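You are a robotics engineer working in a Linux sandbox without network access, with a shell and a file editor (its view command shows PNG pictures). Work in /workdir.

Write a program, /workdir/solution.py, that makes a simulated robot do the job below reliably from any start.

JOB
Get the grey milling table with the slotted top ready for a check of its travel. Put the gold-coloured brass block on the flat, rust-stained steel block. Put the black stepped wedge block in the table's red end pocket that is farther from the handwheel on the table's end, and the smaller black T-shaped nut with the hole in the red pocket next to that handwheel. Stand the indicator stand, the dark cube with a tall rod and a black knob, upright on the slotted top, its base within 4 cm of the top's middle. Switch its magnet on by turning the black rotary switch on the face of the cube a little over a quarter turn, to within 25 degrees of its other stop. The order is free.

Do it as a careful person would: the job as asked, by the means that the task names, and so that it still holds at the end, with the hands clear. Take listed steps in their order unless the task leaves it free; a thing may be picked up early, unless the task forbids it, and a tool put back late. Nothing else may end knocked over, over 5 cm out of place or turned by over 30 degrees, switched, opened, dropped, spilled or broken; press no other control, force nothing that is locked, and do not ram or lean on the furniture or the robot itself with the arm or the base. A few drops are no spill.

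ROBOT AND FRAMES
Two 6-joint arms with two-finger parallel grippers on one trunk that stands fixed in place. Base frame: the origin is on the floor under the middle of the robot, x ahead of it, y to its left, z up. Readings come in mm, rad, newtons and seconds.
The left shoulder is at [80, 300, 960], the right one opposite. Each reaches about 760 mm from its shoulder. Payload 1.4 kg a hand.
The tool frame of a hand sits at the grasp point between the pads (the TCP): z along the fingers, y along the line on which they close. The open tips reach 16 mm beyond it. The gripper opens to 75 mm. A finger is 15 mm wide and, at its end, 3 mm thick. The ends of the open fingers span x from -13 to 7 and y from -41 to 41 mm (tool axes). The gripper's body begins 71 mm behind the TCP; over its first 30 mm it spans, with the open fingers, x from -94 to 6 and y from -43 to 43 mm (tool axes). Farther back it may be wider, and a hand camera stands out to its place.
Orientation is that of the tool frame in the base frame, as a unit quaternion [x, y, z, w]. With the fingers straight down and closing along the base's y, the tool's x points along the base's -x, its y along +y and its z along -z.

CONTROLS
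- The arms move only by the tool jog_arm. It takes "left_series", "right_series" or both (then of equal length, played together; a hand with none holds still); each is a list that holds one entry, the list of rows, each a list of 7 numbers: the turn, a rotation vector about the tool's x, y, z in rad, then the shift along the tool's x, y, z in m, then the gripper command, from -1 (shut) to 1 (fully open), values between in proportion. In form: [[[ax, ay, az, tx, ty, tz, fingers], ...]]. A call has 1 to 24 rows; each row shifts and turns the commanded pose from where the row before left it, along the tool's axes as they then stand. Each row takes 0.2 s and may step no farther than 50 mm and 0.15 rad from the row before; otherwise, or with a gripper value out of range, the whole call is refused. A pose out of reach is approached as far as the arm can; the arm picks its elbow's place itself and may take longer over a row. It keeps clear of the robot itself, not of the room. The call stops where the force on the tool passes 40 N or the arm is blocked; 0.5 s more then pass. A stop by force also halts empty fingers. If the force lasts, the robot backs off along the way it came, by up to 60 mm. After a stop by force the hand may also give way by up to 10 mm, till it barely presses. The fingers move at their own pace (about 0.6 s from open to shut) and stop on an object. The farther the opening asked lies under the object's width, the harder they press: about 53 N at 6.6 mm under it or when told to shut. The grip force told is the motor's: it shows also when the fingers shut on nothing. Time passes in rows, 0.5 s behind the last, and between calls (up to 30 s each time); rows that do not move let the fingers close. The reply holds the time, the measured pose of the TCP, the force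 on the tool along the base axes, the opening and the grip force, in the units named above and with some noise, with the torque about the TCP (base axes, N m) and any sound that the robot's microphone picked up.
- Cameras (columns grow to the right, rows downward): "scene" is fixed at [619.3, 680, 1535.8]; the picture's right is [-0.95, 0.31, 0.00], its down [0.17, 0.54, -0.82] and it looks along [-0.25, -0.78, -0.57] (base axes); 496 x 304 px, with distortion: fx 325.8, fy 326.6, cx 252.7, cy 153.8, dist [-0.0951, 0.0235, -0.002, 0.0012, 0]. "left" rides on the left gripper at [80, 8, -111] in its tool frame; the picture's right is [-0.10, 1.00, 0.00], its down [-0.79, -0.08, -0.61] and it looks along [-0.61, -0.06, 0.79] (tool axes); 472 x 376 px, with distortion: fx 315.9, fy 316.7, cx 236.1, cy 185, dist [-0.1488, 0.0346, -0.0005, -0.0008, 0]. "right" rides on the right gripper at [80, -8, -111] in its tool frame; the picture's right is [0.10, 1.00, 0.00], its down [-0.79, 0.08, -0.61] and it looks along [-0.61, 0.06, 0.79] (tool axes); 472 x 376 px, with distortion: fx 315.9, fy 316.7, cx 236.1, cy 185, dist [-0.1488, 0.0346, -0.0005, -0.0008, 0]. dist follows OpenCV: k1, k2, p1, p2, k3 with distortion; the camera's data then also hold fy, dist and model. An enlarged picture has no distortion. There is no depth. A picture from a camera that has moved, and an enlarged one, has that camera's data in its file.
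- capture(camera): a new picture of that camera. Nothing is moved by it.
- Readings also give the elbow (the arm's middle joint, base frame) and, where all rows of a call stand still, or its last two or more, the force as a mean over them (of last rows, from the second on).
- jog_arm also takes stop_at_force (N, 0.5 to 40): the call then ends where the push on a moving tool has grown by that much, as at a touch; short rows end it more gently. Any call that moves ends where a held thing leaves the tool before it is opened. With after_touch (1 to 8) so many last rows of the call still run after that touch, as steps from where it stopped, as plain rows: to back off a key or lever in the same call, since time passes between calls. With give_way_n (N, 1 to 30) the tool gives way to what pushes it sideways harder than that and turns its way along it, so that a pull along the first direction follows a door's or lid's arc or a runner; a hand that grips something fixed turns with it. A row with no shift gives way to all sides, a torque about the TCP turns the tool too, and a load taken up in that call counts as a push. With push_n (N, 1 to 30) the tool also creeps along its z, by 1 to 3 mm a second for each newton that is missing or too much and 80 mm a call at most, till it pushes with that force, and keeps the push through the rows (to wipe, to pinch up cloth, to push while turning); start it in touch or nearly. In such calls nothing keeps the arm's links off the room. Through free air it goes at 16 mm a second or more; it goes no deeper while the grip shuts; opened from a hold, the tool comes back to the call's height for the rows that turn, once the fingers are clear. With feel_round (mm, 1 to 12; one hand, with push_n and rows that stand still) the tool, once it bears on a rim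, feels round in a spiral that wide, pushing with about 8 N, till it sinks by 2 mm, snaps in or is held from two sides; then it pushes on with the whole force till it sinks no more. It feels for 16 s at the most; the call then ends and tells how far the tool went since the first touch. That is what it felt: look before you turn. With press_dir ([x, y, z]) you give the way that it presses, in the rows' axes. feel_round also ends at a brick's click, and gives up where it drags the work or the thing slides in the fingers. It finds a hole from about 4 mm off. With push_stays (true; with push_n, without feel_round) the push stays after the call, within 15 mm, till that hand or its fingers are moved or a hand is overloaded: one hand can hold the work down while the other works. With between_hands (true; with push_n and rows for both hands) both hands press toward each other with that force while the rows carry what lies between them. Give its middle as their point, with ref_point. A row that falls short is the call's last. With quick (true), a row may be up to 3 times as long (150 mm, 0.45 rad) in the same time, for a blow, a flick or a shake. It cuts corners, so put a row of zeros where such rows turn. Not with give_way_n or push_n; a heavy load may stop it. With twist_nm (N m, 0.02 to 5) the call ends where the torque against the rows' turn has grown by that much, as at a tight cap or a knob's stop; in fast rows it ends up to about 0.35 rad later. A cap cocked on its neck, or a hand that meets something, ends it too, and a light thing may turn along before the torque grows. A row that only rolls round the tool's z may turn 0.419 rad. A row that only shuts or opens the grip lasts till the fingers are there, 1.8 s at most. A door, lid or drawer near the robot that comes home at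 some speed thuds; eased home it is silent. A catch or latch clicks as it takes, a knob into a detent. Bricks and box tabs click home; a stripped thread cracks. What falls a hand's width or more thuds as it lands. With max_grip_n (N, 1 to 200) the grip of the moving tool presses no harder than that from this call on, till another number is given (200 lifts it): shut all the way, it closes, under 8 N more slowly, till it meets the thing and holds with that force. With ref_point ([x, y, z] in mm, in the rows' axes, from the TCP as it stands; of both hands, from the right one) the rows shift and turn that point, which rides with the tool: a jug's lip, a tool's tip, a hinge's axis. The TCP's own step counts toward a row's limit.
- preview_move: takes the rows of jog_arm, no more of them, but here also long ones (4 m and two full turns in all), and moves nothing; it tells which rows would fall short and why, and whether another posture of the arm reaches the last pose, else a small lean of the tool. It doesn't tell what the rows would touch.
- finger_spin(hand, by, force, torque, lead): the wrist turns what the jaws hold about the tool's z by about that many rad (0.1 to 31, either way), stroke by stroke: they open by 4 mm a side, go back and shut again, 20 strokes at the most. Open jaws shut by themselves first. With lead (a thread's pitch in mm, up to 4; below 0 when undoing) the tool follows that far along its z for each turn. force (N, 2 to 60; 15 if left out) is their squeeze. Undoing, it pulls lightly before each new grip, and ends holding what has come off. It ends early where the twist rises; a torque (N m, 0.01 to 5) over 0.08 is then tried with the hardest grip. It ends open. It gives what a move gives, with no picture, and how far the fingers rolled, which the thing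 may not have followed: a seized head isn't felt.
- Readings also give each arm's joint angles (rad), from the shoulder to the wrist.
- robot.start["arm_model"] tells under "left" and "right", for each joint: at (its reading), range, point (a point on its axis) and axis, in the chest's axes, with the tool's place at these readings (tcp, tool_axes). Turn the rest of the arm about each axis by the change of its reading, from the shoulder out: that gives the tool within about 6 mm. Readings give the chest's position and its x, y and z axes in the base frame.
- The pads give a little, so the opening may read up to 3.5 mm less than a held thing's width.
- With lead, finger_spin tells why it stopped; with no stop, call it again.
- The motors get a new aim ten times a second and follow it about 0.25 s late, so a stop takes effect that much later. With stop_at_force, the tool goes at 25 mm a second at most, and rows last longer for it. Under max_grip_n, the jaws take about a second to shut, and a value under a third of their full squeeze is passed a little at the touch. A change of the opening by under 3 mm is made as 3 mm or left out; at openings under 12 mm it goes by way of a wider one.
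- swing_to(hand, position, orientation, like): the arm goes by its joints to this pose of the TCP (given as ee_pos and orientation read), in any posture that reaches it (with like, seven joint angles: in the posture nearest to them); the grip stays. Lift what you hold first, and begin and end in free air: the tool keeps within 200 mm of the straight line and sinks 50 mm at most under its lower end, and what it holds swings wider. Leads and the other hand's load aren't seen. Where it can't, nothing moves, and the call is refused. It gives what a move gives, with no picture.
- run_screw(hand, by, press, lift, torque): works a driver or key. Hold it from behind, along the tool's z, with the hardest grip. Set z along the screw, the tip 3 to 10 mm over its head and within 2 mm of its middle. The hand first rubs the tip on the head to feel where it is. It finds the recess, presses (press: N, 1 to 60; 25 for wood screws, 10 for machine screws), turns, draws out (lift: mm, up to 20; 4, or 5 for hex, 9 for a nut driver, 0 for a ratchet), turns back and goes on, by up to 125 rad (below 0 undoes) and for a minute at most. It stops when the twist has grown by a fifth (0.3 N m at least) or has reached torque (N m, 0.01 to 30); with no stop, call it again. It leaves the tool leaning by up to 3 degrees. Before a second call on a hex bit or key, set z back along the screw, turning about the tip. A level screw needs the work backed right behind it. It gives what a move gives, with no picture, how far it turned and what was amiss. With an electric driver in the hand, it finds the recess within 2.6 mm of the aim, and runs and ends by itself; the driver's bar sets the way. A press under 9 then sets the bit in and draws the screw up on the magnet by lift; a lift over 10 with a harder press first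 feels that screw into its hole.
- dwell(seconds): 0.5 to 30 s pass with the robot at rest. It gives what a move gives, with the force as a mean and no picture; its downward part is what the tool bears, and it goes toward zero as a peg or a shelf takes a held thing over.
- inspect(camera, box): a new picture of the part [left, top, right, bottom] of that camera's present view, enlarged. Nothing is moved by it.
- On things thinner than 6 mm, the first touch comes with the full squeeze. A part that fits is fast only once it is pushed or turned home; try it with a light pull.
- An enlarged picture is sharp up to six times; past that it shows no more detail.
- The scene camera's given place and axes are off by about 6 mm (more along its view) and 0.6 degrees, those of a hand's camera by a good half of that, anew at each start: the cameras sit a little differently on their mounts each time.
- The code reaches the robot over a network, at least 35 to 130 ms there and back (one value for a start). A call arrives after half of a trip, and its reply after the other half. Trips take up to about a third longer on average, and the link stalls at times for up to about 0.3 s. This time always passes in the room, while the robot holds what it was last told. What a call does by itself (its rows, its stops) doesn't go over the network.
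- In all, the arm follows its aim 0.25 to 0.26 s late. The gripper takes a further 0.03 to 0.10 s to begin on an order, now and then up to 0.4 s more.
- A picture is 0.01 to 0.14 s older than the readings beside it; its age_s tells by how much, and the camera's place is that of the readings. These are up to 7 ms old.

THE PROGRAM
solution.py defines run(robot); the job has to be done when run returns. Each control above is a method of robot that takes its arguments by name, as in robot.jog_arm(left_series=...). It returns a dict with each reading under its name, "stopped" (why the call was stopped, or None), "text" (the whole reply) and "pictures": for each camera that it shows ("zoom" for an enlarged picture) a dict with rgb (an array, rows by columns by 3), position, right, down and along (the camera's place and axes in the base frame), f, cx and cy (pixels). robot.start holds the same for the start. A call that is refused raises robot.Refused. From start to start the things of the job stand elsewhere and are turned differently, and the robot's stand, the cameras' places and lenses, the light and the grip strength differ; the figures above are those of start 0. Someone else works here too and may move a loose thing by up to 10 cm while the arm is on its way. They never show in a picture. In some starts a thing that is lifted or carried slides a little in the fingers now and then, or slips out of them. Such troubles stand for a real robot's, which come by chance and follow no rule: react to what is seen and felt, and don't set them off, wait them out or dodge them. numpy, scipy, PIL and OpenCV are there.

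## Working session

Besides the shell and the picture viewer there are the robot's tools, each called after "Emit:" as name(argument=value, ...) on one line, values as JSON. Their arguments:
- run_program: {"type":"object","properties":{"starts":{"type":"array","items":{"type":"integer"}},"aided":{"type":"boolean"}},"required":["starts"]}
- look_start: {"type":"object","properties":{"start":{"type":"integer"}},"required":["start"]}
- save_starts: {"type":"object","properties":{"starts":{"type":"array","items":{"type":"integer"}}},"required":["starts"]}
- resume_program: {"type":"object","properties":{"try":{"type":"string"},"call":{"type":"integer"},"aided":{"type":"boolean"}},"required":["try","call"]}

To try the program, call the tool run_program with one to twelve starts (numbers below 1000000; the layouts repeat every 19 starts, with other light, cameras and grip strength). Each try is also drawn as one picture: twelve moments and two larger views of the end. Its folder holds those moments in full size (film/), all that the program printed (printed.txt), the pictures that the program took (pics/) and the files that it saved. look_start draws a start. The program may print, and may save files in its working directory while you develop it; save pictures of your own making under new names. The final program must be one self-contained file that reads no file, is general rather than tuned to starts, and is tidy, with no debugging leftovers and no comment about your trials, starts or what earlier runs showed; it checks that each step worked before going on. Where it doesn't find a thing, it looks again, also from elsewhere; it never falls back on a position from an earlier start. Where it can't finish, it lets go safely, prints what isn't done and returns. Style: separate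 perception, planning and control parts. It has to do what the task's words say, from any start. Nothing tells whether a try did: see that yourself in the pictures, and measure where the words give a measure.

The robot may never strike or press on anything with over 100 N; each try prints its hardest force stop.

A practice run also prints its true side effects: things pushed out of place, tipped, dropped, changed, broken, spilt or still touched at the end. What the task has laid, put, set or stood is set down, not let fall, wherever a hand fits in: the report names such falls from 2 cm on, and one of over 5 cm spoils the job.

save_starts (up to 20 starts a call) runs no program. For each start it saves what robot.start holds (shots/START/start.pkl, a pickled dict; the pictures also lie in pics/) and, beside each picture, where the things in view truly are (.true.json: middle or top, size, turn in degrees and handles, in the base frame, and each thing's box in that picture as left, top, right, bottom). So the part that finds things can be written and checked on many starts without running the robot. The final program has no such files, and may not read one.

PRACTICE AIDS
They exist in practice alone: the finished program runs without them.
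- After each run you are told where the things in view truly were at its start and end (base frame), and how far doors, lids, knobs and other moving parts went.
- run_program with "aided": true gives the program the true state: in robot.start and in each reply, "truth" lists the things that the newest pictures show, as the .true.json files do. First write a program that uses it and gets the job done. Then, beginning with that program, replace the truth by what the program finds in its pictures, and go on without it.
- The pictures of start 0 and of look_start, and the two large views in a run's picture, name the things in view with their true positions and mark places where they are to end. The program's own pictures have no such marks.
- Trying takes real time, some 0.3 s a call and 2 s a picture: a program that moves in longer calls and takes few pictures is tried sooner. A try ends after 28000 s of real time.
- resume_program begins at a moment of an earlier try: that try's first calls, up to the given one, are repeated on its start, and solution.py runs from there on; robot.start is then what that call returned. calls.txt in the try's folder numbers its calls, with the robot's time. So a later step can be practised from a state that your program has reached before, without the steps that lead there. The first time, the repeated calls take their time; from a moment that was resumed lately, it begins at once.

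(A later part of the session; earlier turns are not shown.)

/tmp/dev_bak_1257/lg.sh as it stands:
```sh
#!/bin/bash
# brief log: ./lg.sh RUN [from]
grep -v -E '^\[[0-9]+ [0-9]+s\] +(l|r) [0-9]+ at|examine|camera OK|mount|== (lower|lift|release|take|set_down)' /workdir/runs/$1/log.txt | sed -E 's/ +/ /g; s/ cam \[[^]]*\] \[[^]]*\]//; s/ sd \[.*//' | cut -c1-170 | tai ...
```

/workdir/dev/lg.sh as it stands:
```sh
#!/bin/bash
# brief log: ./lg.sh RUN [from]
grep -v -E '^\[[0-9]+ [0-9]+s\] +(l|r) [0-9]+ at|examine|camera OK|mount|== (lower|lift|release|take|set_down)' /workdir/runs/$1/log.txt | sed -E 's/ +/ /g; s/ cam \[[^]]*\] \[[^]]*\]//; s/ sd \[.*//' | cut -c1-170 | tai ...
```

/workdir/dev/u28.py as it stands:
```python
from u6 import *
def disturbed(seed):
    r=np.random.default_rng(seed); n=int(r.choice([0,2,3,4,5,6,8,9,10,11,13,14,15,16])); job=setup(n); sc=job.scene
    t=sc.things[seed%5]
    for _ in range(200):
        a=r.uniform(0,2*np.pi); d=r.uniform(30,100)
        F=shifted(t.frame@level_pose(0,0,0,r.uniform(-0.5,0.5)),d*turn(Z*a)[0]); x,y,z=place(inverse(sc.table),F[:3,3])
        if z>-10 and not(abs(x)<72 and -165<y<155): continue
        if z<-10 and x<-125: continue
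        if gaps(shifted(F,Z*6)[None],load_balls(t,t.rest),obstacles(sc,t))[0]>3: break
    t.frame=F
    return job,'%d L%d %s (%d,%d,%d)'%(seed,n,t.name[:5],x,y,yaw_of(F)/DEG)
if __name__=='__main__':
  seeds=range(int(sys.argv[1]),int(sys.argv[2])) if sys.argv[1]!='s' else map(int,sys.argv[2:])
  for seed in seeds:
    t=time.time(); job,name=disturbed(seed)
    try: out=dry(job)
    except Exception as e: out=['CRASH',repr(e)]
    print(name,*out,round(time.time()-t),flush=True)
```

Emit:
run_program(starts=[24,27,29,32,34,35], aided=true)

```text
start 24: the program ran to its end; ended at 658 s after 256 calls; force stops 0; side effects: none; picture: runs/019_start24/film.png
truly, at the start (base frame, mm): brass block middle [600.0, 1.0, 990.0], turned 151.0 degrees; steel block middle [468.0, 202.0, 890.0], turned 175.0 degrees; step block middle [606.0, -105.0, 992.0], turned 20.0 degrees; left red pocket top [579.0, 119.0, 961.0], turned -90.0 degrees; T-slot nut middle [503.0, -192.0, 984.0], turned 108.0 degrees; right red pocket top [579.0, -269.0, 961.0], turned -90.0 degrees; magnetic indicator stand middle [523.0, 300.0, 992.0], turned -85.0 degrees; slotted table top top [579.0, -78.0, 977.0], turned -90.0 degrees; magnet switch middle [487.0, 297.0, 906.0], turned to 0.0 degrees (shut 0.0, open 100.0); stand arm middle [536.0, 305.0, 985.0], turned to -0.0 degrees (shut 0.0, open 360.0); stand clamp middle [523.0, 300.0, 1012.0], slid to -0.0 (shut -10.0, open 75.0); clamp knob middle [527.0, 271.0, 1012.0], turned to 180.0 degrees (shut 0.0, open 180.0); right wing screw middle [478.0, -116.0, 946.0], turned to 0.0 degrees (shut 0.0, open 180.0); front handwheel middle [412.0, -64.0, 911.0], turned to -2.5 degrees (shut 0.0, open 360.0);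 front handwheel grip middle [368.0, -34.0, 898.0], turned to -1.2 degrees (shut 0.0, open 360.0); end handwheel middle [579.0, -353.0, 954.0], turned to 0.6 degrees (shut 0.0, open 360.0)
truly, at the end (base frame, mm): brass block middle [469.0, 203.0, 912.0], turned 175.0 degrees; steel block middle [468.0, 202.0, 890.0], turned 175.0 degrees; step block middle [528.0, 118.0, 976.0], turned 1.0 degrees; left red pocket top [579.0, 119.0, 961.0], turned -90.0 degrees; T-slot nut middle [581.0, -271.0, 968.0], turned 0.0 degrees; right red pocket top [579.0, -269.0, 961.0], turned -90.0 degrees; magnetic indicator stand middle [580.0, -79.0, 1090.0], turned -79.0 degrees; slotted table top top [579.0, -78.0, 977.0], turned -90.0 degrees; magnet switch middle [545.0, -86.0, 1003.0], turned to 99.5 degrees (shut 0.0, open 100.0); end handwheel middle [579.0, -353.0, 954.0], turned to 0.7 degrees (shut 0.0, open 360.0)
truly, parts that move: magnet switch turns from 0 (shut) to 100 (open) degrees: 0 at the start, 0 to 99.5 on the way, 99.5 at the end; stand arm turns from 0 (shut) to 360 (open) degrees: -0 at the start, -0.1 to -0 on the way, -0.1 at the end; stand clamp slides from -10 (shut) to 75 (open) mm: -0 at the start, -0.3 to -0 on the way, -0.3 at the end; clamp knob turns from 0 (shut) to 180 (open) degrees: 180 at the start, 180 to 180 on the way, 180 at the end; right wing screw turns from 0 (shut) to 180 (open) degrees: 0 at the start, 0 to 0 on the way, 0 at the end; front handwheel turns from 0 (shut) to 360 (open) degrees: -2.5 at the start, -2.6 to -2.5 on the way, -2.6 at the end; front handwheel grip turns from 0 (shut) to 360 (open) degrees: -1.2 at the start, -1.2 to -1.2 on the way, -1.2 at the end; end handwheel turns from 0 (shut) to 360 (open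) degrees: 0.6 at the start, 0.6 to 0.7 on the way, 0.7 at the end
Looking anew: the wedge block is not where it was.
Looking anew: the wedge block is not where it was.
Looking anew: the wedge block is not where it was.
Looking anew: the wedge block is not where it was.
Looking anew: the wedge block is not where it was.
Looking anew: the wedge block is not where it was.

start 27: the program ran to its end; ended at 773 s after 244 calls; force stops 1, the hardest at 40 N; side effects: none; picture: runs/019_start27/film.png
truly, at the start (base frame, mm): brass block middle [623.0, -43.0, 990.0], turned 115.0 degrees; steel block middle [490.0, 202.0, 890.0], turned -34.0 degrees; step block middle [555.0, -171.0, 992.0], turned -16.0 degrees; left red pocket top [578.0, 20.0, 961.0], turned -90.0 degrees; T-slot nut middle [602.0, -218.0, 984.0], turned 33.0 degrees; right red pocket top [579.0, -368.0, 961.0], turned -90.0 degrees; magnetic indicator stand middle [660.0, 188.0, 992.0], turned -126.0 degrees; slotted table top top [579.0, -178.0, 977.0], turned -90.0 degrees; magnet switch middle [630.0, 209.0, 906.0], turned to 0.0 degrees (shut 0.0, open 100.0); front handwheel middle [411.0, -164.0, 911.0], turned to -2.7 degrees (shut 0.0, open 360.0); front handwheel grip middle [368.0, -134.0, 898.0], turned to -1.0 degrees (shut 0.0, open 360.0); cross slide table middle [557.0, -170.0, 905.0], turned -90.0 degrees; slotted table middle [579.0, -187.0, 960.0], slid to -0.0 (shut -95.0, open 115.0); saddle middle [578.0, -170.0, 931.0], slid to -0.0 (shut -25.0, open 75.0); clamp knob middle [645.0, 163.0, 1012.0], turned to 180.0 degrees (shut 0.0, open 180.0); stand clamp middle [660.0, 188.0, 1012.0], slid to -0.0 (shut -10.0, open 75.0)
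truly, at the end (base frame, mm): brass block middle [488.0, 202.0, 912.0], turned 146.0 degrees; steel block middle [490.0, 202.0, 890.0], turned -34.0 degrees; step block middle [552.0, 18.0, 976.0], turned -1.0 degrees; left red pocket top [578.0, 20.0, 961.0], turned -90.0 degrees; T-slot nut middle [579.0, -372.0, 968.0], turned 0.0 degrees; right red pocket top [579.0, -368.0, 961.0], turned -90.0 degrees; magnetic indicator stand middle [581.0, -188.0, 1090.0], turned -106.0 degrees; slotted table top top [579.0, -178.0, 977.0], turned -90.0 degrees; magnet switch middle [547.0, -178.0, 1003.0], turned to 98.7 degrees (shut 0.0, open 100.0); end handwheel middle [579.0, -453.0, 954.0], turned to 0.7 degrees (shut 0.0, open 360.0); front handwheel middle [411.0, -164.0, 911.0], turned to -2.8 degrees (shut 0.0, open 360.0); end handwheel grip middle [596.0, -497.0, 927.0], turned to 0.4 degrees (shut 0.0, open 360.0); front handwheel grip middle [368.0, -134.0, 898.0], turned to -1.0 degrees (shut 0.0, open 360.0)
truly, parts that move: magnet switch turns from 0 (shut) to 100 (open) degrees: 0 at the start, 0 to 98.7 on the way, 98.7 at the end; front handwheel turns from 0 (shut) to 360 (open) degrees: -2.7 at the start, -2.8 to -2.7 on the way, -2.8 at the end; front handwheel grip turns from 0 (shut) to 360 (open) degrees: -1 at the start, -1 to -1 on the way, -1 at the end; slotted table slides from -95 (shut) to 115 (open) mm: -0 at the start, -0 to -0 on the way, -0 at the end; saddle slides from -25 (shut) to 75 (open) mm: -0 at the start, -0 to -0 on the way, -0 at the end; clamp knob turns from 0 (shut) to 180 (open) degrees: 180 at the start, 180 to 180 on the way, 180 at the end; stand clamp slides from -10 (shut) to 75 (open) mm: -0 at the start, -0.3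 to -0 on the way, -0.3 at the end; end handwheel turns from 0 (shut) to 360 (open) degrees: 0.6 at the start, 0.6 to 0.7 on the way, 0.7 at the end
Looking anew: the T-nut is not where it was.
Looking anew: a move of the left hand failed (stopped in row 16 (left hand): the force on the tool passed its limit at 40 N (the readings are from after the stop); the commanded pose is now the measured one).

start 29: the program ran to its end; ended at 382 s after 170 calls; force stops 0; side effects: none; picture: runs/019_start29/film.png
truly, at the start (base frame, mm): brass block middle [606.0, 83.0, 990.0], turned -104.0 degrees; steel block middle [461.0, 205.0, 890.0], turned -5.0 degrees; step block middle [602.0, -63.0, 992.0], turned -71.0 degrees; left red pocket top [579.0, 119.0, 961.0], turned -90.0 degrees; T-slot nut middle [603.0, -170.0, 984.0], turned -79.0 degrees; right red pocket top [579.0, -269.0, 961.0], turned -90.0 degrees; magnetic indicator stand middle [642.0, 342.0, 992.0], turned -105.0 degrees; slotted table top top [579.0, -78.0, 977.0], turned -90.0 degrees; magnet switch middle [607.0, 351.0, 906.0], turned to 0.0 degrees (shut 0.0, open 100.0); front handwheel middle [411.0, -64.0, 911.0], turned to -2.6 degrees (shut 0.0, open 360.0); clamp knob middle [636.0, 314.0, 1012.0], turned to 180.0 degrees (shut 0.0, open 180.0); front handwheel grip middle [368.0, -34.0, 898.0], turned to -1.0 degrees (shut 0.0, open 360.0); stand clamp middle [642.0, 342.0, 1012.0], slid to -0.0 (shut -10.0, open 75.0); stand arm middle [656.0, 342.0, 985.0], turned to -0.0 degrees (shut 0.0, open 360.0); end handwheel middle [579.0, -353.0, 954.0], turned to 0.4 degrees (shut 0.0, open 360.0); cross slide table middle [557.0, -70.0, 905.0], turned -90.0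 degrees
truly, at the end (base frame, mm): brass block middle [463.0, 206.0, 912.0], turned -79.0 degrees; steel block middle [461.0, 205.0, 890.0], turned -5.0 degrees; step block middle [530.0, 120.0, 976.0], turned -79.0 degrees; left red pocket top [579.0, 119.0, 961.0], turned -90.0 degrees; T-slot nut middle [580.0, -269.0, 968.0], turned 180.0 degrees; right red pocket top [579.0, -269.0, 961.0], turned -90.0 degrees; magnetic indicator stand middle [582.0, -84.0, 1090.0], turned -131.0 degrees; slotted table top top [579.0, -78.0, 977.0], turned -90.0 degrees; magnet switch middle [555.0, -60.0, 1003.0], turned to 99.4 degrees (shut 0.0, open 100.0); end handwheel middle [579.0, -353.0, 954.0], turned to 0.5 degrees (shut 0.0, open 360.0); end handwheel grip middle [597.0, -397.0, 927.0], turned to 0.3 degrees (shut 0.0, open 360.0)
truly, parts that move: magnet switch turns from 0 (shut) to 100 (open) degrees: 0 at the start, 0 to 99.4 on the way, 99.4 at the end; front handwheel turns from 0 (shut) to 360 (open) degrees: -2.6 at the start, -2.7 to -2.6 on the way, -2.7 at the end; clamp knob turns from 0 (shut) to 180 (open) degrees: 180 at the start, 180 to 180 on the way, 180 at the end; front handwheel grip turns from 0 (shut) to 360 (open) degrees: -1 at the start, -1 to -1 on the way, -1 at the end; stand clamp slides from -10 (shut) to 75 (open) mm: -0 at the start, -0.2 to -0 on the way, -0.2 at the end; stand arm turns from 0 (shut) to 360 (open) degrees: -0 at the start, -0.1 to -0 on the way, -0.1 at the end; end handwheel turns from 0 (shut) to 360 (open) degrees: 0.4 at the start, 0.4 to 0.5 on the way, 0.5 at the end; slotted table slides from -95 (shut) to 115 (open) mm: -0 at the start, -0 to -0 on the way, -0 at the end
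Looking anew: the indicator stand is not where it was.

start 32: the program ran to its end; ended at 298 s after 130 calls; force stops 0; side effects: none; picture: runs/019_start32/film.png
truly, at the start (base frame, mm): brass block middle [508.0, 73.0, 990.0], turned -25.0 degrees; steel block middle [364.0, 251.0, 890.0], turned 49.0 degrees; step block middle [499.0, -76.0, 992.0], turned 95.0 degrees; left red pocket top [478.0, 120.0, 961.0], turned -90.0 degrees; T-slot nut middle [503.0, -229.0, 984.0], turned -18.0 degrees; right red pocket top [479.0, -268.0, 961.0], turned -90.0 degrees; magnetic indicator stand middle [542.0, 376.0, 992.0], turned -111.0 degrees; slotted table top top [479.0, -78.0, 977.0], turned -90.0 degrees; magnet switch middle [508.0, 388.0, 906.0], turned to 0.0 degrees (shut 0.0, open 100.0); end handwheel middle [479.0, -353.0, 954.0], turned to 0.5 degrees (shut 0.0, open 360.0); side wing screw middle [477.0, 79.0, 920.0], turned to 0.0 degrees (shut 0.0, open 180.0); front handwheel grip middle [268.0, -34.0, 898.0], turned to -1.0 degrees (shut 0.0, open 360.0); right wing screw middle [378.0, -116.0, 946.0], turned to 0.0 degrees (shut 0.0, open 180.0); left wing screw middle [378.0, -26.0, 946.0], turned to 0.0 degrees (shut 0.0, open 180.0); clamp knob middle [534.0, 348.0, 1012.0], turned to 180.0 degrees (shut 0.0, open 180.0); stand clamp middle [542.0, 376.0, 1012.0], slid to -0.0 (shut -10.0, open 75.0)
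truly, at the end (base frame, mm): brass block middle [366.0, 250.0, 912.0], turned -26.0 degrees; steel block middle [364.0, 250.0, 890.0], turned 49.0 degrees; step block middle [429.0, 118.0, 976.0], turned 170.0 degrees; left red pocket top [478.0, 120.0, 961.0], turned -90.0 degrees; T-slot nut middle [479.0, -271.0, 968.0], turned -1.0 degrees; right red pocket top [479.0, -268.0, 961.0], turned -90.0 degrees; magnetic indicator stand middle [480.0, -77.0, 1090.0], turned -131.0 degrees; slotted table top top [479.0, -78.0, 977.0], turned -90.0 degrees; magnet switch middle [453.0, -53.0, 1003.0], turned to 99.6 degrees (shut 0.0, open 100.0); end handwheel middle [479.0, -353.0, 954.0], turned to 0.6 degrees (shut 0.0, open 360.0); end handwheel grip middle [497.0, -397.0, 927.0], turned to 0.3 degrees (shut 0.0, open 360.0); right wing screw middle [378.0, -116.0, 946.0], turned to 0.0 degrees (shut 0.0, open 180.0)
truly, parts that move: magnet switch turns from 0 (shut) to 100 (open) degrees: 0 at the start, 0 to 99.6 on the way, 99.6 at the end; end handwheel turns from 0 (shut) to 360 (open) degrees: 0.5 at the start, 0.5 to 0.6 on the way, 0.6 at the end; side wing screw turns from 0 (shut) to 180 (open) degrees: 0 at the start, 0 to 0 on the way, 0 at the end; front handwheel grip turns from 0 (shut) to 360 (open) degrees: -1 at the start, -1 to -1 on the way, -1 at the end; right wing screw turns from 0 (shut) to 180 (open) degrees: 0 at the start, 0 to 0 on the way, 0 at the end; left wing screw turns from 0 (shut) to 180 (open) degrees: 0 at the start, 0 to 0 on the way, 0 at the end; clamp knob turns from 0 (shut) to 180 (open) degrees: 180 at the start, 180 to 180 on the way, 180 at the end; stand clamp slides from -10 (shut) to 75 (open) mm: -0 at the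 start, -0.2 to -0 on the way, -0.2 at the end

start 34: the program ran to its end; ended at 256 s after 111 calls; force stops 0; side effects: none; picture: runs/019_start34/film.png
truly, at the start (base frame, mm): brass block middle [503.0, 52.0, 990.0], turned 96.0 degrees; steel block middle [485.0, 272.0, 890.0], turned 166.0 degrees; step block middle [555.0, -69.0, 992.0], turned 62.0 degrees; T-slot nut middle [547.0, -231.0, 984.0], turned 161.0 degrees; right red pocket top [529.0, -268.0, 961.0], turned -90.0 degrees; magnetic indicator stand middle [591.0, 382.0, 992.0], turned -43.0 degrees; slotted table top top [529.0, -78.0, 977.0], turned -90.0 degrees; magnet switch middle [567.0, 355.0, 906.0], turned to 0.0 degrees (shut 0.0, open 100.0); right wing screw middle [428.0, -116.0, 946.0], turned to 0.0 degrees (shut 0.0, open 180.0); end handwheel middle [529.0, -353.0, 954.0], turned to 0.4 degrees (shut 0.0, open 360.0); end handwheel grip middle [546.0, -397.0, 927.0], turned to -0.0 degrees (shut 0.0, open 360.0); left wing screw middle [428.0, -25.0, 946.0], turned to 0.0 degrees (shut 0.0, open 180.0); cross slide table middle [507.0, -70.0, 905.0], turned -90.0 degrees; slotted table middle [529.0, -87.0, 960.0], slid to -0.0 (shut -95.0, open 115.0); stand arm middle [597.0, 394.0, 985.0], turned to -0.0 degrees (shut 0.0, open 360.0); stand clamp middle [591.0, 382.0, 1012.0], slid to -0.0 (shut -10.0, open 75.0)
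truly, at the end (base frame, mm): brass block middle [501.0, 274.0, 912.0], turned 93.0 degrees; steel block middle [485.0, 272.0, 890.0], turned 166.0 degrees; step block middle [528.0, 120.0, 976.0], turned 10.0 degrees; left red pocket top [529.0, 120.0, 961.0], turned -90.0 degrees; T-slot nut middle [529.0, -271.0, 968.0], turned 180.0 degrees; right red pocket top [529.0, -268.0, 961.0], turned -90.0 degrees; magnetic indicator stand middle [591.0, 382.0, 992.0], turned -43.0 degrees; slotted table top top [529.0, -78.0, 977.0], turned -90.0 degrees; magnet switch middle [567.0, 355.0, 906.0], turned to 0.0 degrees (shut 0.0, open 100.0); end handwheel middle [529.0, -353.0, 954.0], turned to 0.4 degrees (shut 0.0, open 360.0); end handwheel grip middle [546.0, -397.0, 927.0], turned to -0.0 degrees (shut 0.0, open 360.0); stand clamp middle [591.0, 382.0, 1012.0], slid to -0.0 (shut -10.0, open 75.0); stand arm middle [597.0, 394.0, 985.0], turned to -0.0 degrees (shut 0.0, open 360.0); clamp knob middle [614.0, 364.0, 1012.0], turned to 180.0 degrees (shut 0.0, open 180.0); right wing screw middle [428.0, -116.0, 946.0], turned to 0.0 degrees (shut 0.0, open 180.0)
truly, parts that move: magnet switch turns from 0 (shut) to 100 (open) degrees: 0 at the start, 0 to 0 on the way, 0 at the end; right wing screw turns from 0 (shut) to 180 (open) degrees: 0 at the start, 0 to 0 on the way, 0 at the end; end handwheel turns from 0 (shut) to 360 (open) degrees: 0.4 at the start, 0.4 to 0.4 on the way, 0.4 at the end; end handwheel grip turns from 0 (shut) to 360 (open) degrees: -0 at the start, -0 to -0 on the way, -0 at the end; left wing screw turns from 0 (shut) to 180 (open) degrees: 0 at the start, 0 to 0 on the way, 0 at the end; slotted table slides from -95 (shut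) to 115 (open) mm: -0 at the start, -0 to -0 on the way, -0 at the end; stand arm turns from 0 (shut) to 360 (open) degrees: -0 at the start, -0 to -0 on the way, -0 at the end; stand clamp slides from -10 (shut) to 75 (open) mm: -0 at the start, -0 to -0 on the way, -0 at the end
Looking anew: the brass block does not go all the way down.
Looking anew: there is no room for the brass block.
Looking anew: there is no room for the brass block.
Looking anew: there is no room for the brass block.
Looking anew: there is no room for the brass block.
Looking anew: there is no room for the brass block.
Looking anew: there is no room for the brass block.
Looking anew: there is no room for the brass block.
Looking anew: there is no room for the brass block.
Looking anew: there is no room for the brass block.
Looking anew: there is no room for the brass block.
Looking anew: there is no room for the brass block.
Not done: the brass block on the steel block.
Not done: the stand in the middle of the top.
Not done: the magnet switched on.

start 35: the program ran to its end; ended at 327 s after 156 calls; force stops 0; side effects: none; picture: runs/019_start35/film.png
truly, at the start (base frame, mm): brass block middle [607.0, 33.0, 990.0], turned 103.0 degrees; steel block middle [490.0, 334.0, 890.0], turned 134.0 degrees; step block middle [550.0, -82.0, 992.0], turned -91.0 degrees; left red pocket top [578.0, 120.0, 961.0], turned -90.0 degrees; T-slot nut middle [510.0, -175.0, 984.0], turned 97.0 degrees; right red pocket top [578.0, -268.0, 961.0], turned -90.0 degrees; magnetic indicator stand middle [669.0, 314.0, 992.0], turned -44.0 degrees; slotted table top top [578.0, -78.0, 977.0], turned -90.0 degrees; magnet switch middle [644.0, 288.0, 906.0], turned to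 0.0 degrees (shut 0.0, open 100.0); front handwheel middle [411.0, -64.0, 911.0], turned to -1.4 degrees (shut 0.0, open 360.0); front handwheel grip middle [368.0, -34.0, 898.0], turned to -0.3 degrees (shut 0.0, open 360.0); end handwheel middle [578.0, -353.0, 954.0], turned to 0.5 degrees (shut 0.0, open 360.0); stand arm middle [675.0, 326.0, 985.0], turned to -0.0 degrees (shut 0.0, open 360.0); stand clamp middle [669.0, 314.0, 1012.0], slid to -0.0 (shut -10.0, open 75.0); end handwheel grip middle [596.0, -397.0, 927.0], turned to -0.0 degrees (shut 0.0, open 360.0); clamp knob middle [691.0, 295.0, 1012.0], turned to 180.0 degrees (shut 0.0, open 180.0)
truly, at the end (base frame, mm): brass block middle [491.0, 336.0, 912.0], turned 30.0 degrees; steel block middle [490.0, 334.0, 890.0], turned 134.0 degrees; step block middle [552.0, 120.0, 976.0], turned -169.0 degrees; left red pocket top [578.0, 120.0, 961.0], turned -90.0 degrees; T-slot nut middle [582.0, -270.0, 968.0], turned 0.0 degrees; right red pocket top [578.0, -268.0, 961.0], turned -90.0 degrees; magnetic indicator stand middle [584.0, -77.0, 1090.0], turned -77.0 degrees; end handwheel middle [578.0, -353.0, 954.0], turned to 0.5 degrees (shut 0.0, open 360.0); end handwheel grip middle [596.0, -397.0, 927.0], turned to -0.0 degrees (shut 0.0, open 360.0)
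truly, parts that move: magnet switch turns from 0 (shut) to 100 (open) degrees: 0 at the start, 0 to 99.3 on the way, 99.3 at the end; front handwheel turns from 0 (shut) to 360 (open) degrees: -1.4 at the start, -1.5 to -1.4 on the way, -1.5 at the end; front handwheel grip turns from 0 (shut) to 360 (open) degrees: -0.3 at the start, -0.3 to -0.3 on the way, -0.3 at the end; end handwheel turns from 0 (shut) to 360 (open) degrees: 0.5 at the start, 0.5 to 0.5 on the way, 0.5 at the end; stand arm turns from 0 (shut) to 360 (open) degrees: -0 at the start, -0.1 to -0 on the way, -0.1 at the end; stand clamp slides from -10 (shut) to 75 (open) mm: -0 at the start, -0.3 to -0 on the way, -0.3 at the end; end handwheel grip turns from 0 (shut) to 360 (open) degrees: -0 at the start, -0 to -0 on the way, -0 at the end; clamp knob turns from 0 (shut) to 180 (open) degrees: 180 at the start, 180 to 180 on the way, 180 at the end
```

```bash
cd /workdir/dev; sed -n '/plan brass/,$p' ../runs/019_start34/log.txt | grep -v "camera\|no room" | sed -E 's/ +/ /g; s/ cam \[[^]]*\] \[[^]]*\]//' | cut -c1-150 | head -70
```

```text
[70 561s] plan brass block left cost 4.8 width 25 low 2.5 skew 0 tilt 39 head 36 to [-43.3 346.8 -77.2] 91 goal
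[70 561s] == take
[71 575s] l 18 at [ 473.1 50. 1035.5] miss [ 0.6 -1.3 -1.2] [-0.1 0.3 0.1] trim [0. 0. 0. 0. 0. 0.] open 53.3
[72 580s] thing brass block 0.72 (0.72) 88 moved [-0.4 0. -0.1] [ 0. 0. -0.1] 
[73 586s] l 6 at [ 492.6 53.8 1002.5] miss [ 0.5 0.3 -1.2] [-0.1 0.1 0.2] trim [0. 0. 0. 0. 0. 0.] open 53.3
[74 589s] thing brass block 0.82 (0.82) 104 moved [0.7 0.4 0.1] [0. 0. 0.1] 
[75 592s] l 3 at [492.8 54.1 996.7] miss [ 0.1 0.2 -1. ] [0.1 0.1 0.2] trim [0. 0. 0. 0. 0. 0.] open 53.3
[76 596s] l 1 at [493. 54.6 996.7] miss [ 0.3 0.7 -1. ] [0. 0. 0.1] trim [0. 0. 0. 0. 0. 0.] open 24.7
[76 596s] == lift
[77 599s] l 3 at [493.9 54.4 997.3] miss [ 1. 0.4 -0.5] [-0.1 0. 0.1] trim [0. 0. 0. 0. 0. 0.] open 24.7
[78 601s] l 4 at [ 492.9 54.8 1021. ] miss [-0.4 0.8 -0.8] [-0.1 0. 0.1] trim [0. 0. 0. 0. 0. 0.] open 24.7
[78 601s] == set_down
[79 610s] l 16 at [476.7 276.1 943. ] miss [-0.1 1.6 -1.8] [-0. 0.2 0.2] trim [0. 0. 0. 0. 0. 0.] open 24.7
[80 613s] load 0.92 30 [-18.9 -1. 13.6] SLID 
[80 614s] thing steel block 0.74 (0.74) 133 moved [ 0.3 0.3 -0. ] [ 0. 0. -0.5] 
[80 614s] == lower
[81 619s] l 1 at [477.4 275.2 925.9] miss [1. 0.3 1.4] [ 0.1 -0.6 0.4] trim [ 0.1 -0.2 -0. 0. 0. 0. ] open 24.7
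[82 623s] l 6 at [488.3 273.6 924.4] miss [11.9 -1.3 20.9] [-0.1 -4.3 0.1] trim [ 0.1 -0.2 -0. 0. 0. 0. ] open 24.7
[83 626s] l 4 at [478.1 275.1 926. ] miss [1.7 0.2 1.5] [ 0.4 -0.9 0.3] trim [ 0.1 -0.2 -0. 0. 0. 0. ] open 24.7
[84 628s] load 0.95 26 [-3.9 0.1 16.3] SLID 
[84 629s] thing steel block 0.61 (0.61) 154 moved [ 0.2 -0.5 0. ] [0. 0. 0.9] 
[84 629s] == lower
[85 635s] l 1 at [483. 273.6 927.2] miss [ 4.5 -0.8 7.8] [-0.1 -1.6 0.1] trim [ 0. -0.1 -0.3 1. -0.3 0. ] open 24.7
[86 637s] l 1 at [482.9 273.5 927. ] miss [ 4.4 -0.9 7.6] [-0.1 -1.7 0.1] trim [-0. -0. 0. 1.4 -0.4 0. ] open 24.7
[87 639s] l 1 at [483. 275. 926.7] miss [4.4 0.6 7.3] [-0.1 -1.6 0.2] trim [-0.1 0.1 0.3 2.4 -0.6 0.1] open 24.7
[88 642s] l 6 at [490.8 273.6 926.4] miss [12.3 -0.8 28. ] [-0.7 -5.5 0.1] trim [-0.1 0.1 0.3 2.4 -0.6 0.1] open 24.7
[89 647s] l 4 at [482.7 274.3 927.4] miss [ 4.2 -0.1 7.9] [-0.3 -1.6 -0.2] trim [-0.1 0.1 0.3 2.4 -0.6 0.1] open 24.7
[90 649s] load 0.91 26 [ 0.5 -0. -2.1] 
[90 650s] thing steel block 0.88 (0.88) 88 moved [0.4 0.6 0.1] [0. 0. 0.4] 
[90 650s] == lower
[91 655s] l 1 at [481.7 272.9 926.5] miss [ 2.8 -2. 6.9] [-0.4 -1.3 -0.3] trim [-0. 0.2 0.4 2.4 -0.5 0.1] open 24.7
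[92 658s] l 1 at [483.6 274.4 926.5] miss [ 4.6 -0.6 7. ] [-0.3 -1.7 0.1] trim [-0.1 0.6 0.5 2.4 -0.3 0. ] open 24.7
[93 660s] l 1 at [483.3 274.4 926.5] miss [ 4.4 -0.6 7. ] [-0.3 -2. -0.1] trim [-0.1 0.5 0.7 2.4 -0.3 -0. ] open 24.7
[94 665s] l 6 at [489.9 274.3 925.8] miss [11. -0.6 27.3] [-0.7 -5.6 0.1] trim [-0.1 0.5 0.7 2.4 -0.3 -0. ] open 24.7
[95 669s] l 4 at [484.1 275. 926.9] miss [5.1 0. 7.4] [-0.1 -2. 0.2] trim [-0.1 0.5 0.7 2.4 -0.3 -0. ] open 24.7
[95 669s] FAILURE Failure the brass block does not go all the way down
[96 671s] l 1 at [484.1 274.9 926.7] miss [ 5.1 -0.1 7.2] [-0.1 -2. 0.2] trim [-0.1 0.5 0.7 2.4 -0.3 -0. ] open 24.7
[96 671s] == put_aside
[97 674s] l 1 at [484. 274.9 926.7] miss [ 5.1 -0.1 7.2] [-0.1 -2. 0. ] trim [-0.1 0.5 0.7 2.4 -0.3 -0. ] open 24.7
[97 674s] == put_aside
[98 677s] l 1 at [484.1 274.9 926.7] miss [ 5.1 -0.1 7.2] [-0.1 -2. 0.2] trim [-0.1 0.5 0.7 2.4 -0.3 -0. ] open 24.7
[98 677s] == put_aside
[99 681s] l 1 at [484.1 274.9 926.7] miss [ 5.1 -0.1 7.2] [-0.1 -2. 0.2] trim [-0.1 0.5 0.7 2.4 -0.3 -0. ] open 24.7
[99 681s] == put_aside
[100 684s] l 1 at [484.1 274.9 926.7] miss [ 5.1 -0.1 7.2] [-0.1 -2. 0.2] trim [-0.1 0.5 0.7 2.4 -0.3 -0. ] open 24.7
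[100 684s] == put_aside
[101 687s] l 1 at [484.1 274.9 926.7] miss [ 5.1 -0.1 7.2] [-0.1 -2. 0.2] trim [-0.1 0.5 0.7 2.4 -0.3 -0. ] open 24.7
[101 687s] == put_aside
[102 690s] l 1 at [484. 274.9 926.7] miss [ 5. -0.1 7.2] [-0.1 -2. 0.2] trim [-0.1 0.5 0.7 2.4 -0.3 -0. ] open 24.7
[102 690s] == put_aside
[103 692s] l 1 at [484. 274.9 926.7] miss [ 5. -0.1 7.2] [-0.1 -1.8 0.2] trim [-0.1 0.5 0.7 2.4 -0.3 -0. ] open 24.7
[103 692s] == put_aside
[104 696s] l 1 at [484. 274.9 926.7] miss [ 5. -0.1 7.2] [-0.1 -1.8 0.2] trim [-0.1 0.5 0.7 2.4 -0.3 -0. ] open 24.7
[104 696s] == put_aside
[105 699s] l 1 at [484. 274.9 926.7] miss [ 5. -0.1 7.2] [-0.1 -1.8 0.2] trim [-0.1 0.5 0.7 2.4 -0.3 -0. ] open 24.7
[105 699s] == put_aside
[106 702s] l 1 at [484. 274.9 926.7] miss [ 5. -0.1 7.2] [-0.1 -1.8 0.2] trim [-0.1 0.5 0.7 2.4 -0.3 -0. ] open 24.7
[106 702s] == put_aside
[107 706s] l 1 at [484. 274.9 926.7] miss [ 5. -0.1 7.2] [-0. -1.8 0.3] trim [-0.1 0.5 0.7 2.4 -0.3 -0. ] open 24.7
[107 706s] == put_aside
[107 706s] == let_go
[108 712s] l 5 at [489.1 275.3 925.3] miss [10.1 0.2 20.6] [ 0. -4.7 0.2] trim [-0.1 0.5 0.7 2.4 -0.3 -0. ] open 24.7
[108 712s] == release
[109 714s] l 1 at [483.9 275.9 910.7] miss [4.9 0.9 6.1] [ 0.3 -2. 0. ] trim [0. 0. 0. 0. 0. 0.] open 29.7
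[110 720s] l 11 at [458.3 273.9 947.3] miss [-0.2 -0.3 -1.2] [-0. -0.1 0.2] trim [0. 0. 0. 0. 0. 0.] open 29.7
[110 720s] == let_go
[111 729s] l 21 at [ 189.3 485. 1046.6] miss [ 0.3 0.3 -2.5] [-0.4 0.2 -0. ] trim [0. 0. 0. 0. 0. 0.] open 75.1
[111 729s] end
```

```bash
cd /workdir/dev; grep -E "wedge|FAIL" ../runs/019_start24/log.txt | grep -v survey | sed -E 's/ +/ /g; s/ cam \[[^]]*\] \[[^]]*\]//' | cut -c1-150 | head -32; echo; ./lg.sh 019_start27 | sed -n '/plan indicator/,$p' | grep -v "camera" | head -24
```

```text
[22 313s] examine wedge block 0.85 [ 27. -29.6 -0. ] err [-0. 0.4 -0. ] 0 tilt 0
[67 555s] plan wedge block right cost 9.0 width 25 low 2.5 skew 0 tilt 60 head 1 to [-48. 192. -16.] 1 goal
[69 565s] thing wedge block 0.94 (0.94) 33 moved [ 0.1 0.2 -0.2] [ 0. 0. -0.1] err [ 0.1 0.6 -0.2] 0 tilt 0
[72 576s] thing wedge block 0.96 (0.96) 40 moved [ 0.2 -0. -0.1] [0. 0. 0.] err [ 0.3 0.5 -0.3] 0 tilt 0
[91 644s] thing wedge block 0.93 (0.93) 31 moved [-0.1 0.2 -0.2] [ 0. 0. -0.1] err [ 2.9 -0.8 -0.2] -1 tilt 0
[133 931s] examine wedge block 0.49 [-50.3 187.2 -16.1] err [ 0.7 -5.8 -0.1] -1 tilt 0
[141 1005s] examine wedge block 0.93 [ 26.3 -107.1 -0. ] err [ 77.3 -300.1 16. ] -170 tilt 0
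[141 1007s] plan wedge block right cost 8.5 width 25 low 2.5 skew 0 tilt 57 head -1 to [-48. 192. -16.] -169 goal
[143 1019s] thing wedge block 0.11 (0.29) 159 moved [2.2 9.9 1. ] [0. 0. 1.1] err [ 79.6 -290.2 17. ] -169 tilt 0
[143 1019s] FAILURE Failure the wedge block is not where it was
[148 1033s] examine wedge block 0.89 [ 30.6 -109.8 -0. ] err [ 81.6 -302.8 16. ] -79 tilt 0
[149 1043s] plan wedge block right cost 11.2 width 17 low 16 skew 0 tilt 60 head -0 to [-48. 192. -16.] -79 goal
[151 1061s] thing wedge block 0.18 (0.34) 182 moved [-6.6 5.5 -0.5] [ 0. 0. -10.8] err [ 75. -297.3 15.5] -90 tilt 0
[151 1061s] FAILURE Failure the wedge block is not where it was
[156 1080s] examine wedge block 0.00 
[164 1141s] examine wedge block 0.89 [ 33.3 -128.6 -0. ] err [ 84.3 -321.6 16. ] -79 tilt 0
[164 1145s] plan wedge block right cost 11.2 width 17 low 16 skew 0 tilt 60 head 2 to [-48. 192. -16.] -79 goal
[166 1157s] thing wedge block 0.16 (0.34) 190 moved [-6.8 8.1 -0.4] [ 0. 0. -10.] err [ 77.6 -313.4 15.6] -89 tilt 0
[166 1157s] FAILURE Failure the wedge block is not where it was
[171 1182s] examine wedge block 0.89 [ 33.3 -128.5 -0. ] err [ 84.3 -321.5 16. ] -79 tilt 0
[172 1190s] plan wedge block right cost 11.2 width 17 low 16 skew 0 tilt 60 head 2 to [-48. 192. -16.] -79 goal
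[174 1211s] thing wedge block 0.17 (0.33) 190 moved [-5.5 8.7 -0.2] [ 0. 0. -8.5] err [ 79. -312.7 15.8] -88 tilt 0
[174 1211s] FAILURE Failure the wedge block is not where it was
[179 1235s] examine wedge block 0.00 
[187 1288s] examine wedge block 0.93 [ 26.8 -88.8 -0. ] err [ 77.8 -281.8 16. ] -81 tilt 0
[187 1295s] plan wedge block right cost 18.3 width 17 low 16 skew 24 tilt 60 head -4 to [-48. 192. -16.] -79 goal
[190 1321s] thing wedge block 0.28 (0.31) 194 moved [-1.3 1. -0.5] [ 0. 0. -0.4] err [ 76.5 -280.7 15.5] -81 tilt 0
[190 1321s] FAILURE Failure the wedge block is not where it was
[196 1352s] examine wedge block 0.95 [ 26.6 -88.8 -0. ] err [ 77.6 -281.8 16. ] -81 tilt 0
[197 1359s] plan wedge block right cost 18.0 width 17 low 16 skew 24 tilt 60 head -4 to [-48. 192. -16.] -79 goal
[200 1387s] thing wedge block 0.35 (0.38) 69 moved [ 8.8 -10.7 0.2] [0. 0. 7.6] err [ 86.3 -292.6 16.2] -74 tilt 0
[200 1387s] FAILURE Failure the wedge block is not where it was

[104 597s] plan indicator stand left cost 7.1 width 12 low 2.5 skew 0 tilt 95 head -55 to [ 0. -4. 0.] -101 goal
[104 597s] == calibrate
[111 648s] plan indicator stand left cost 7.1 width 12 low 2.5 skew 0 tilt 95 head -55 to [ 0. -4. 0.] -101 goal
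[113 661s] thing indicator stand 0.68 (0.68) 161 moved [-0.3 -0.4 0. ] [0. 0. 0.7] err [-0.2 0.1 0.5] 1 tilt 0
[117 670s] thing indicator stand 0.72 (0.72) 206 moved [-0.1 0.1 0.1] [0. 0. 0.1] err [-0.3 0.2 0.7] 1 tilt 0
[121 680s] == heave
[122 736s] STOPPED stopped in row 16 (left hand): the force on the tool passed its limit at 40 N (the readings are from after the stop); the commanded pose is now the mea
[122 736s] FAILURE Failure a move of the left hand failed (stopped in row 16 (left hand): the force on the tool passed its limit at 40 N (the readings are from after the 
[123 739s] == let_go
[149 969s] == look_over
[158 1052s] == look_over
[187 1448s] == look_over
[217 1709s] survey [('indic', (3, -13, 0, -107)), ('steel', (-88, 376, -97, 146)), ('brass', (-89, 377, -77, 145)), ('wedge', (-47, 184, 0, 178)), ('T-nut', (1, -198, -16
[217 1709s] == turn_switch
[221 1728s] thing indicator stand 0.64 (0.72) 217 moved [-0.8 -1.5 -0.3] [0. 0. 0.3] err [-0.5 -0.2 -0.6] 0 tilt 0
[221 1728s] switch 1 [ 0.2 0.6 -0.2] 0.73 truth 0.0
[223 1732s] thing indicator stand 0.75 (0.76) 185 moved [-0.3 -0.7 -0.1] [ 0. 0. -0.6] err [-0.7 -0.4 -0.8] -1 tilt 0
[223 1733s] switch -0 [0.1 0.2 0.3] 0.73 truth 0.0
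[233 1756s] SOUND ['heard: click']
[237 1763s] thing indicator stand 0.79 (0.84) 157 moved [-0.3 0.2 -0.1] [0. 0. 0.4] err [-0.8 0.1 -0.6] -0 tilt 0
[237 1763s] switch 98 [ 0. -0. 0.3] 0.62 truth 98.5
[244 1785s] survey [('indic', (3, -13, 0, -106)), ('steel', (-88, 376, -97, 146)), ('brass', (-89, 377, -77, 145)), ('wedge', (-47, 184, 0, 179)), ('T-nut', (1, -198, -16
[244 1785s] end
```

```bash
cd /workdir/dev; pgrep -af u28.py; wc -l p[0-9]_*.py x_debug.py; grep -E "FAIL|CRASH" /tmp/mc2.txt | head -20; wc -l /tmp/mc2.txt
```

```text
    90 p0_geom.py
    98 p1_shape.py
   204 p2_models.py
    98 p3_view.py
   160 p4_fit.py
   388 p5_find.py
   212 p6_arm.py
   273 p7_plan.py
   231 p8_hand.py
   588 p9_job.py
    98 x_debug.py
  2440 total
176 L4 steel (-70,200,15) T-n:r12/t35>(0,-196,180) wed:r17/t42>(0,192,170) ind:r12/t75>(0,-4,-90) sw:r FAIL no open step can be worked on ['brass block'] 83
161 /tmp/mc2.txt
```

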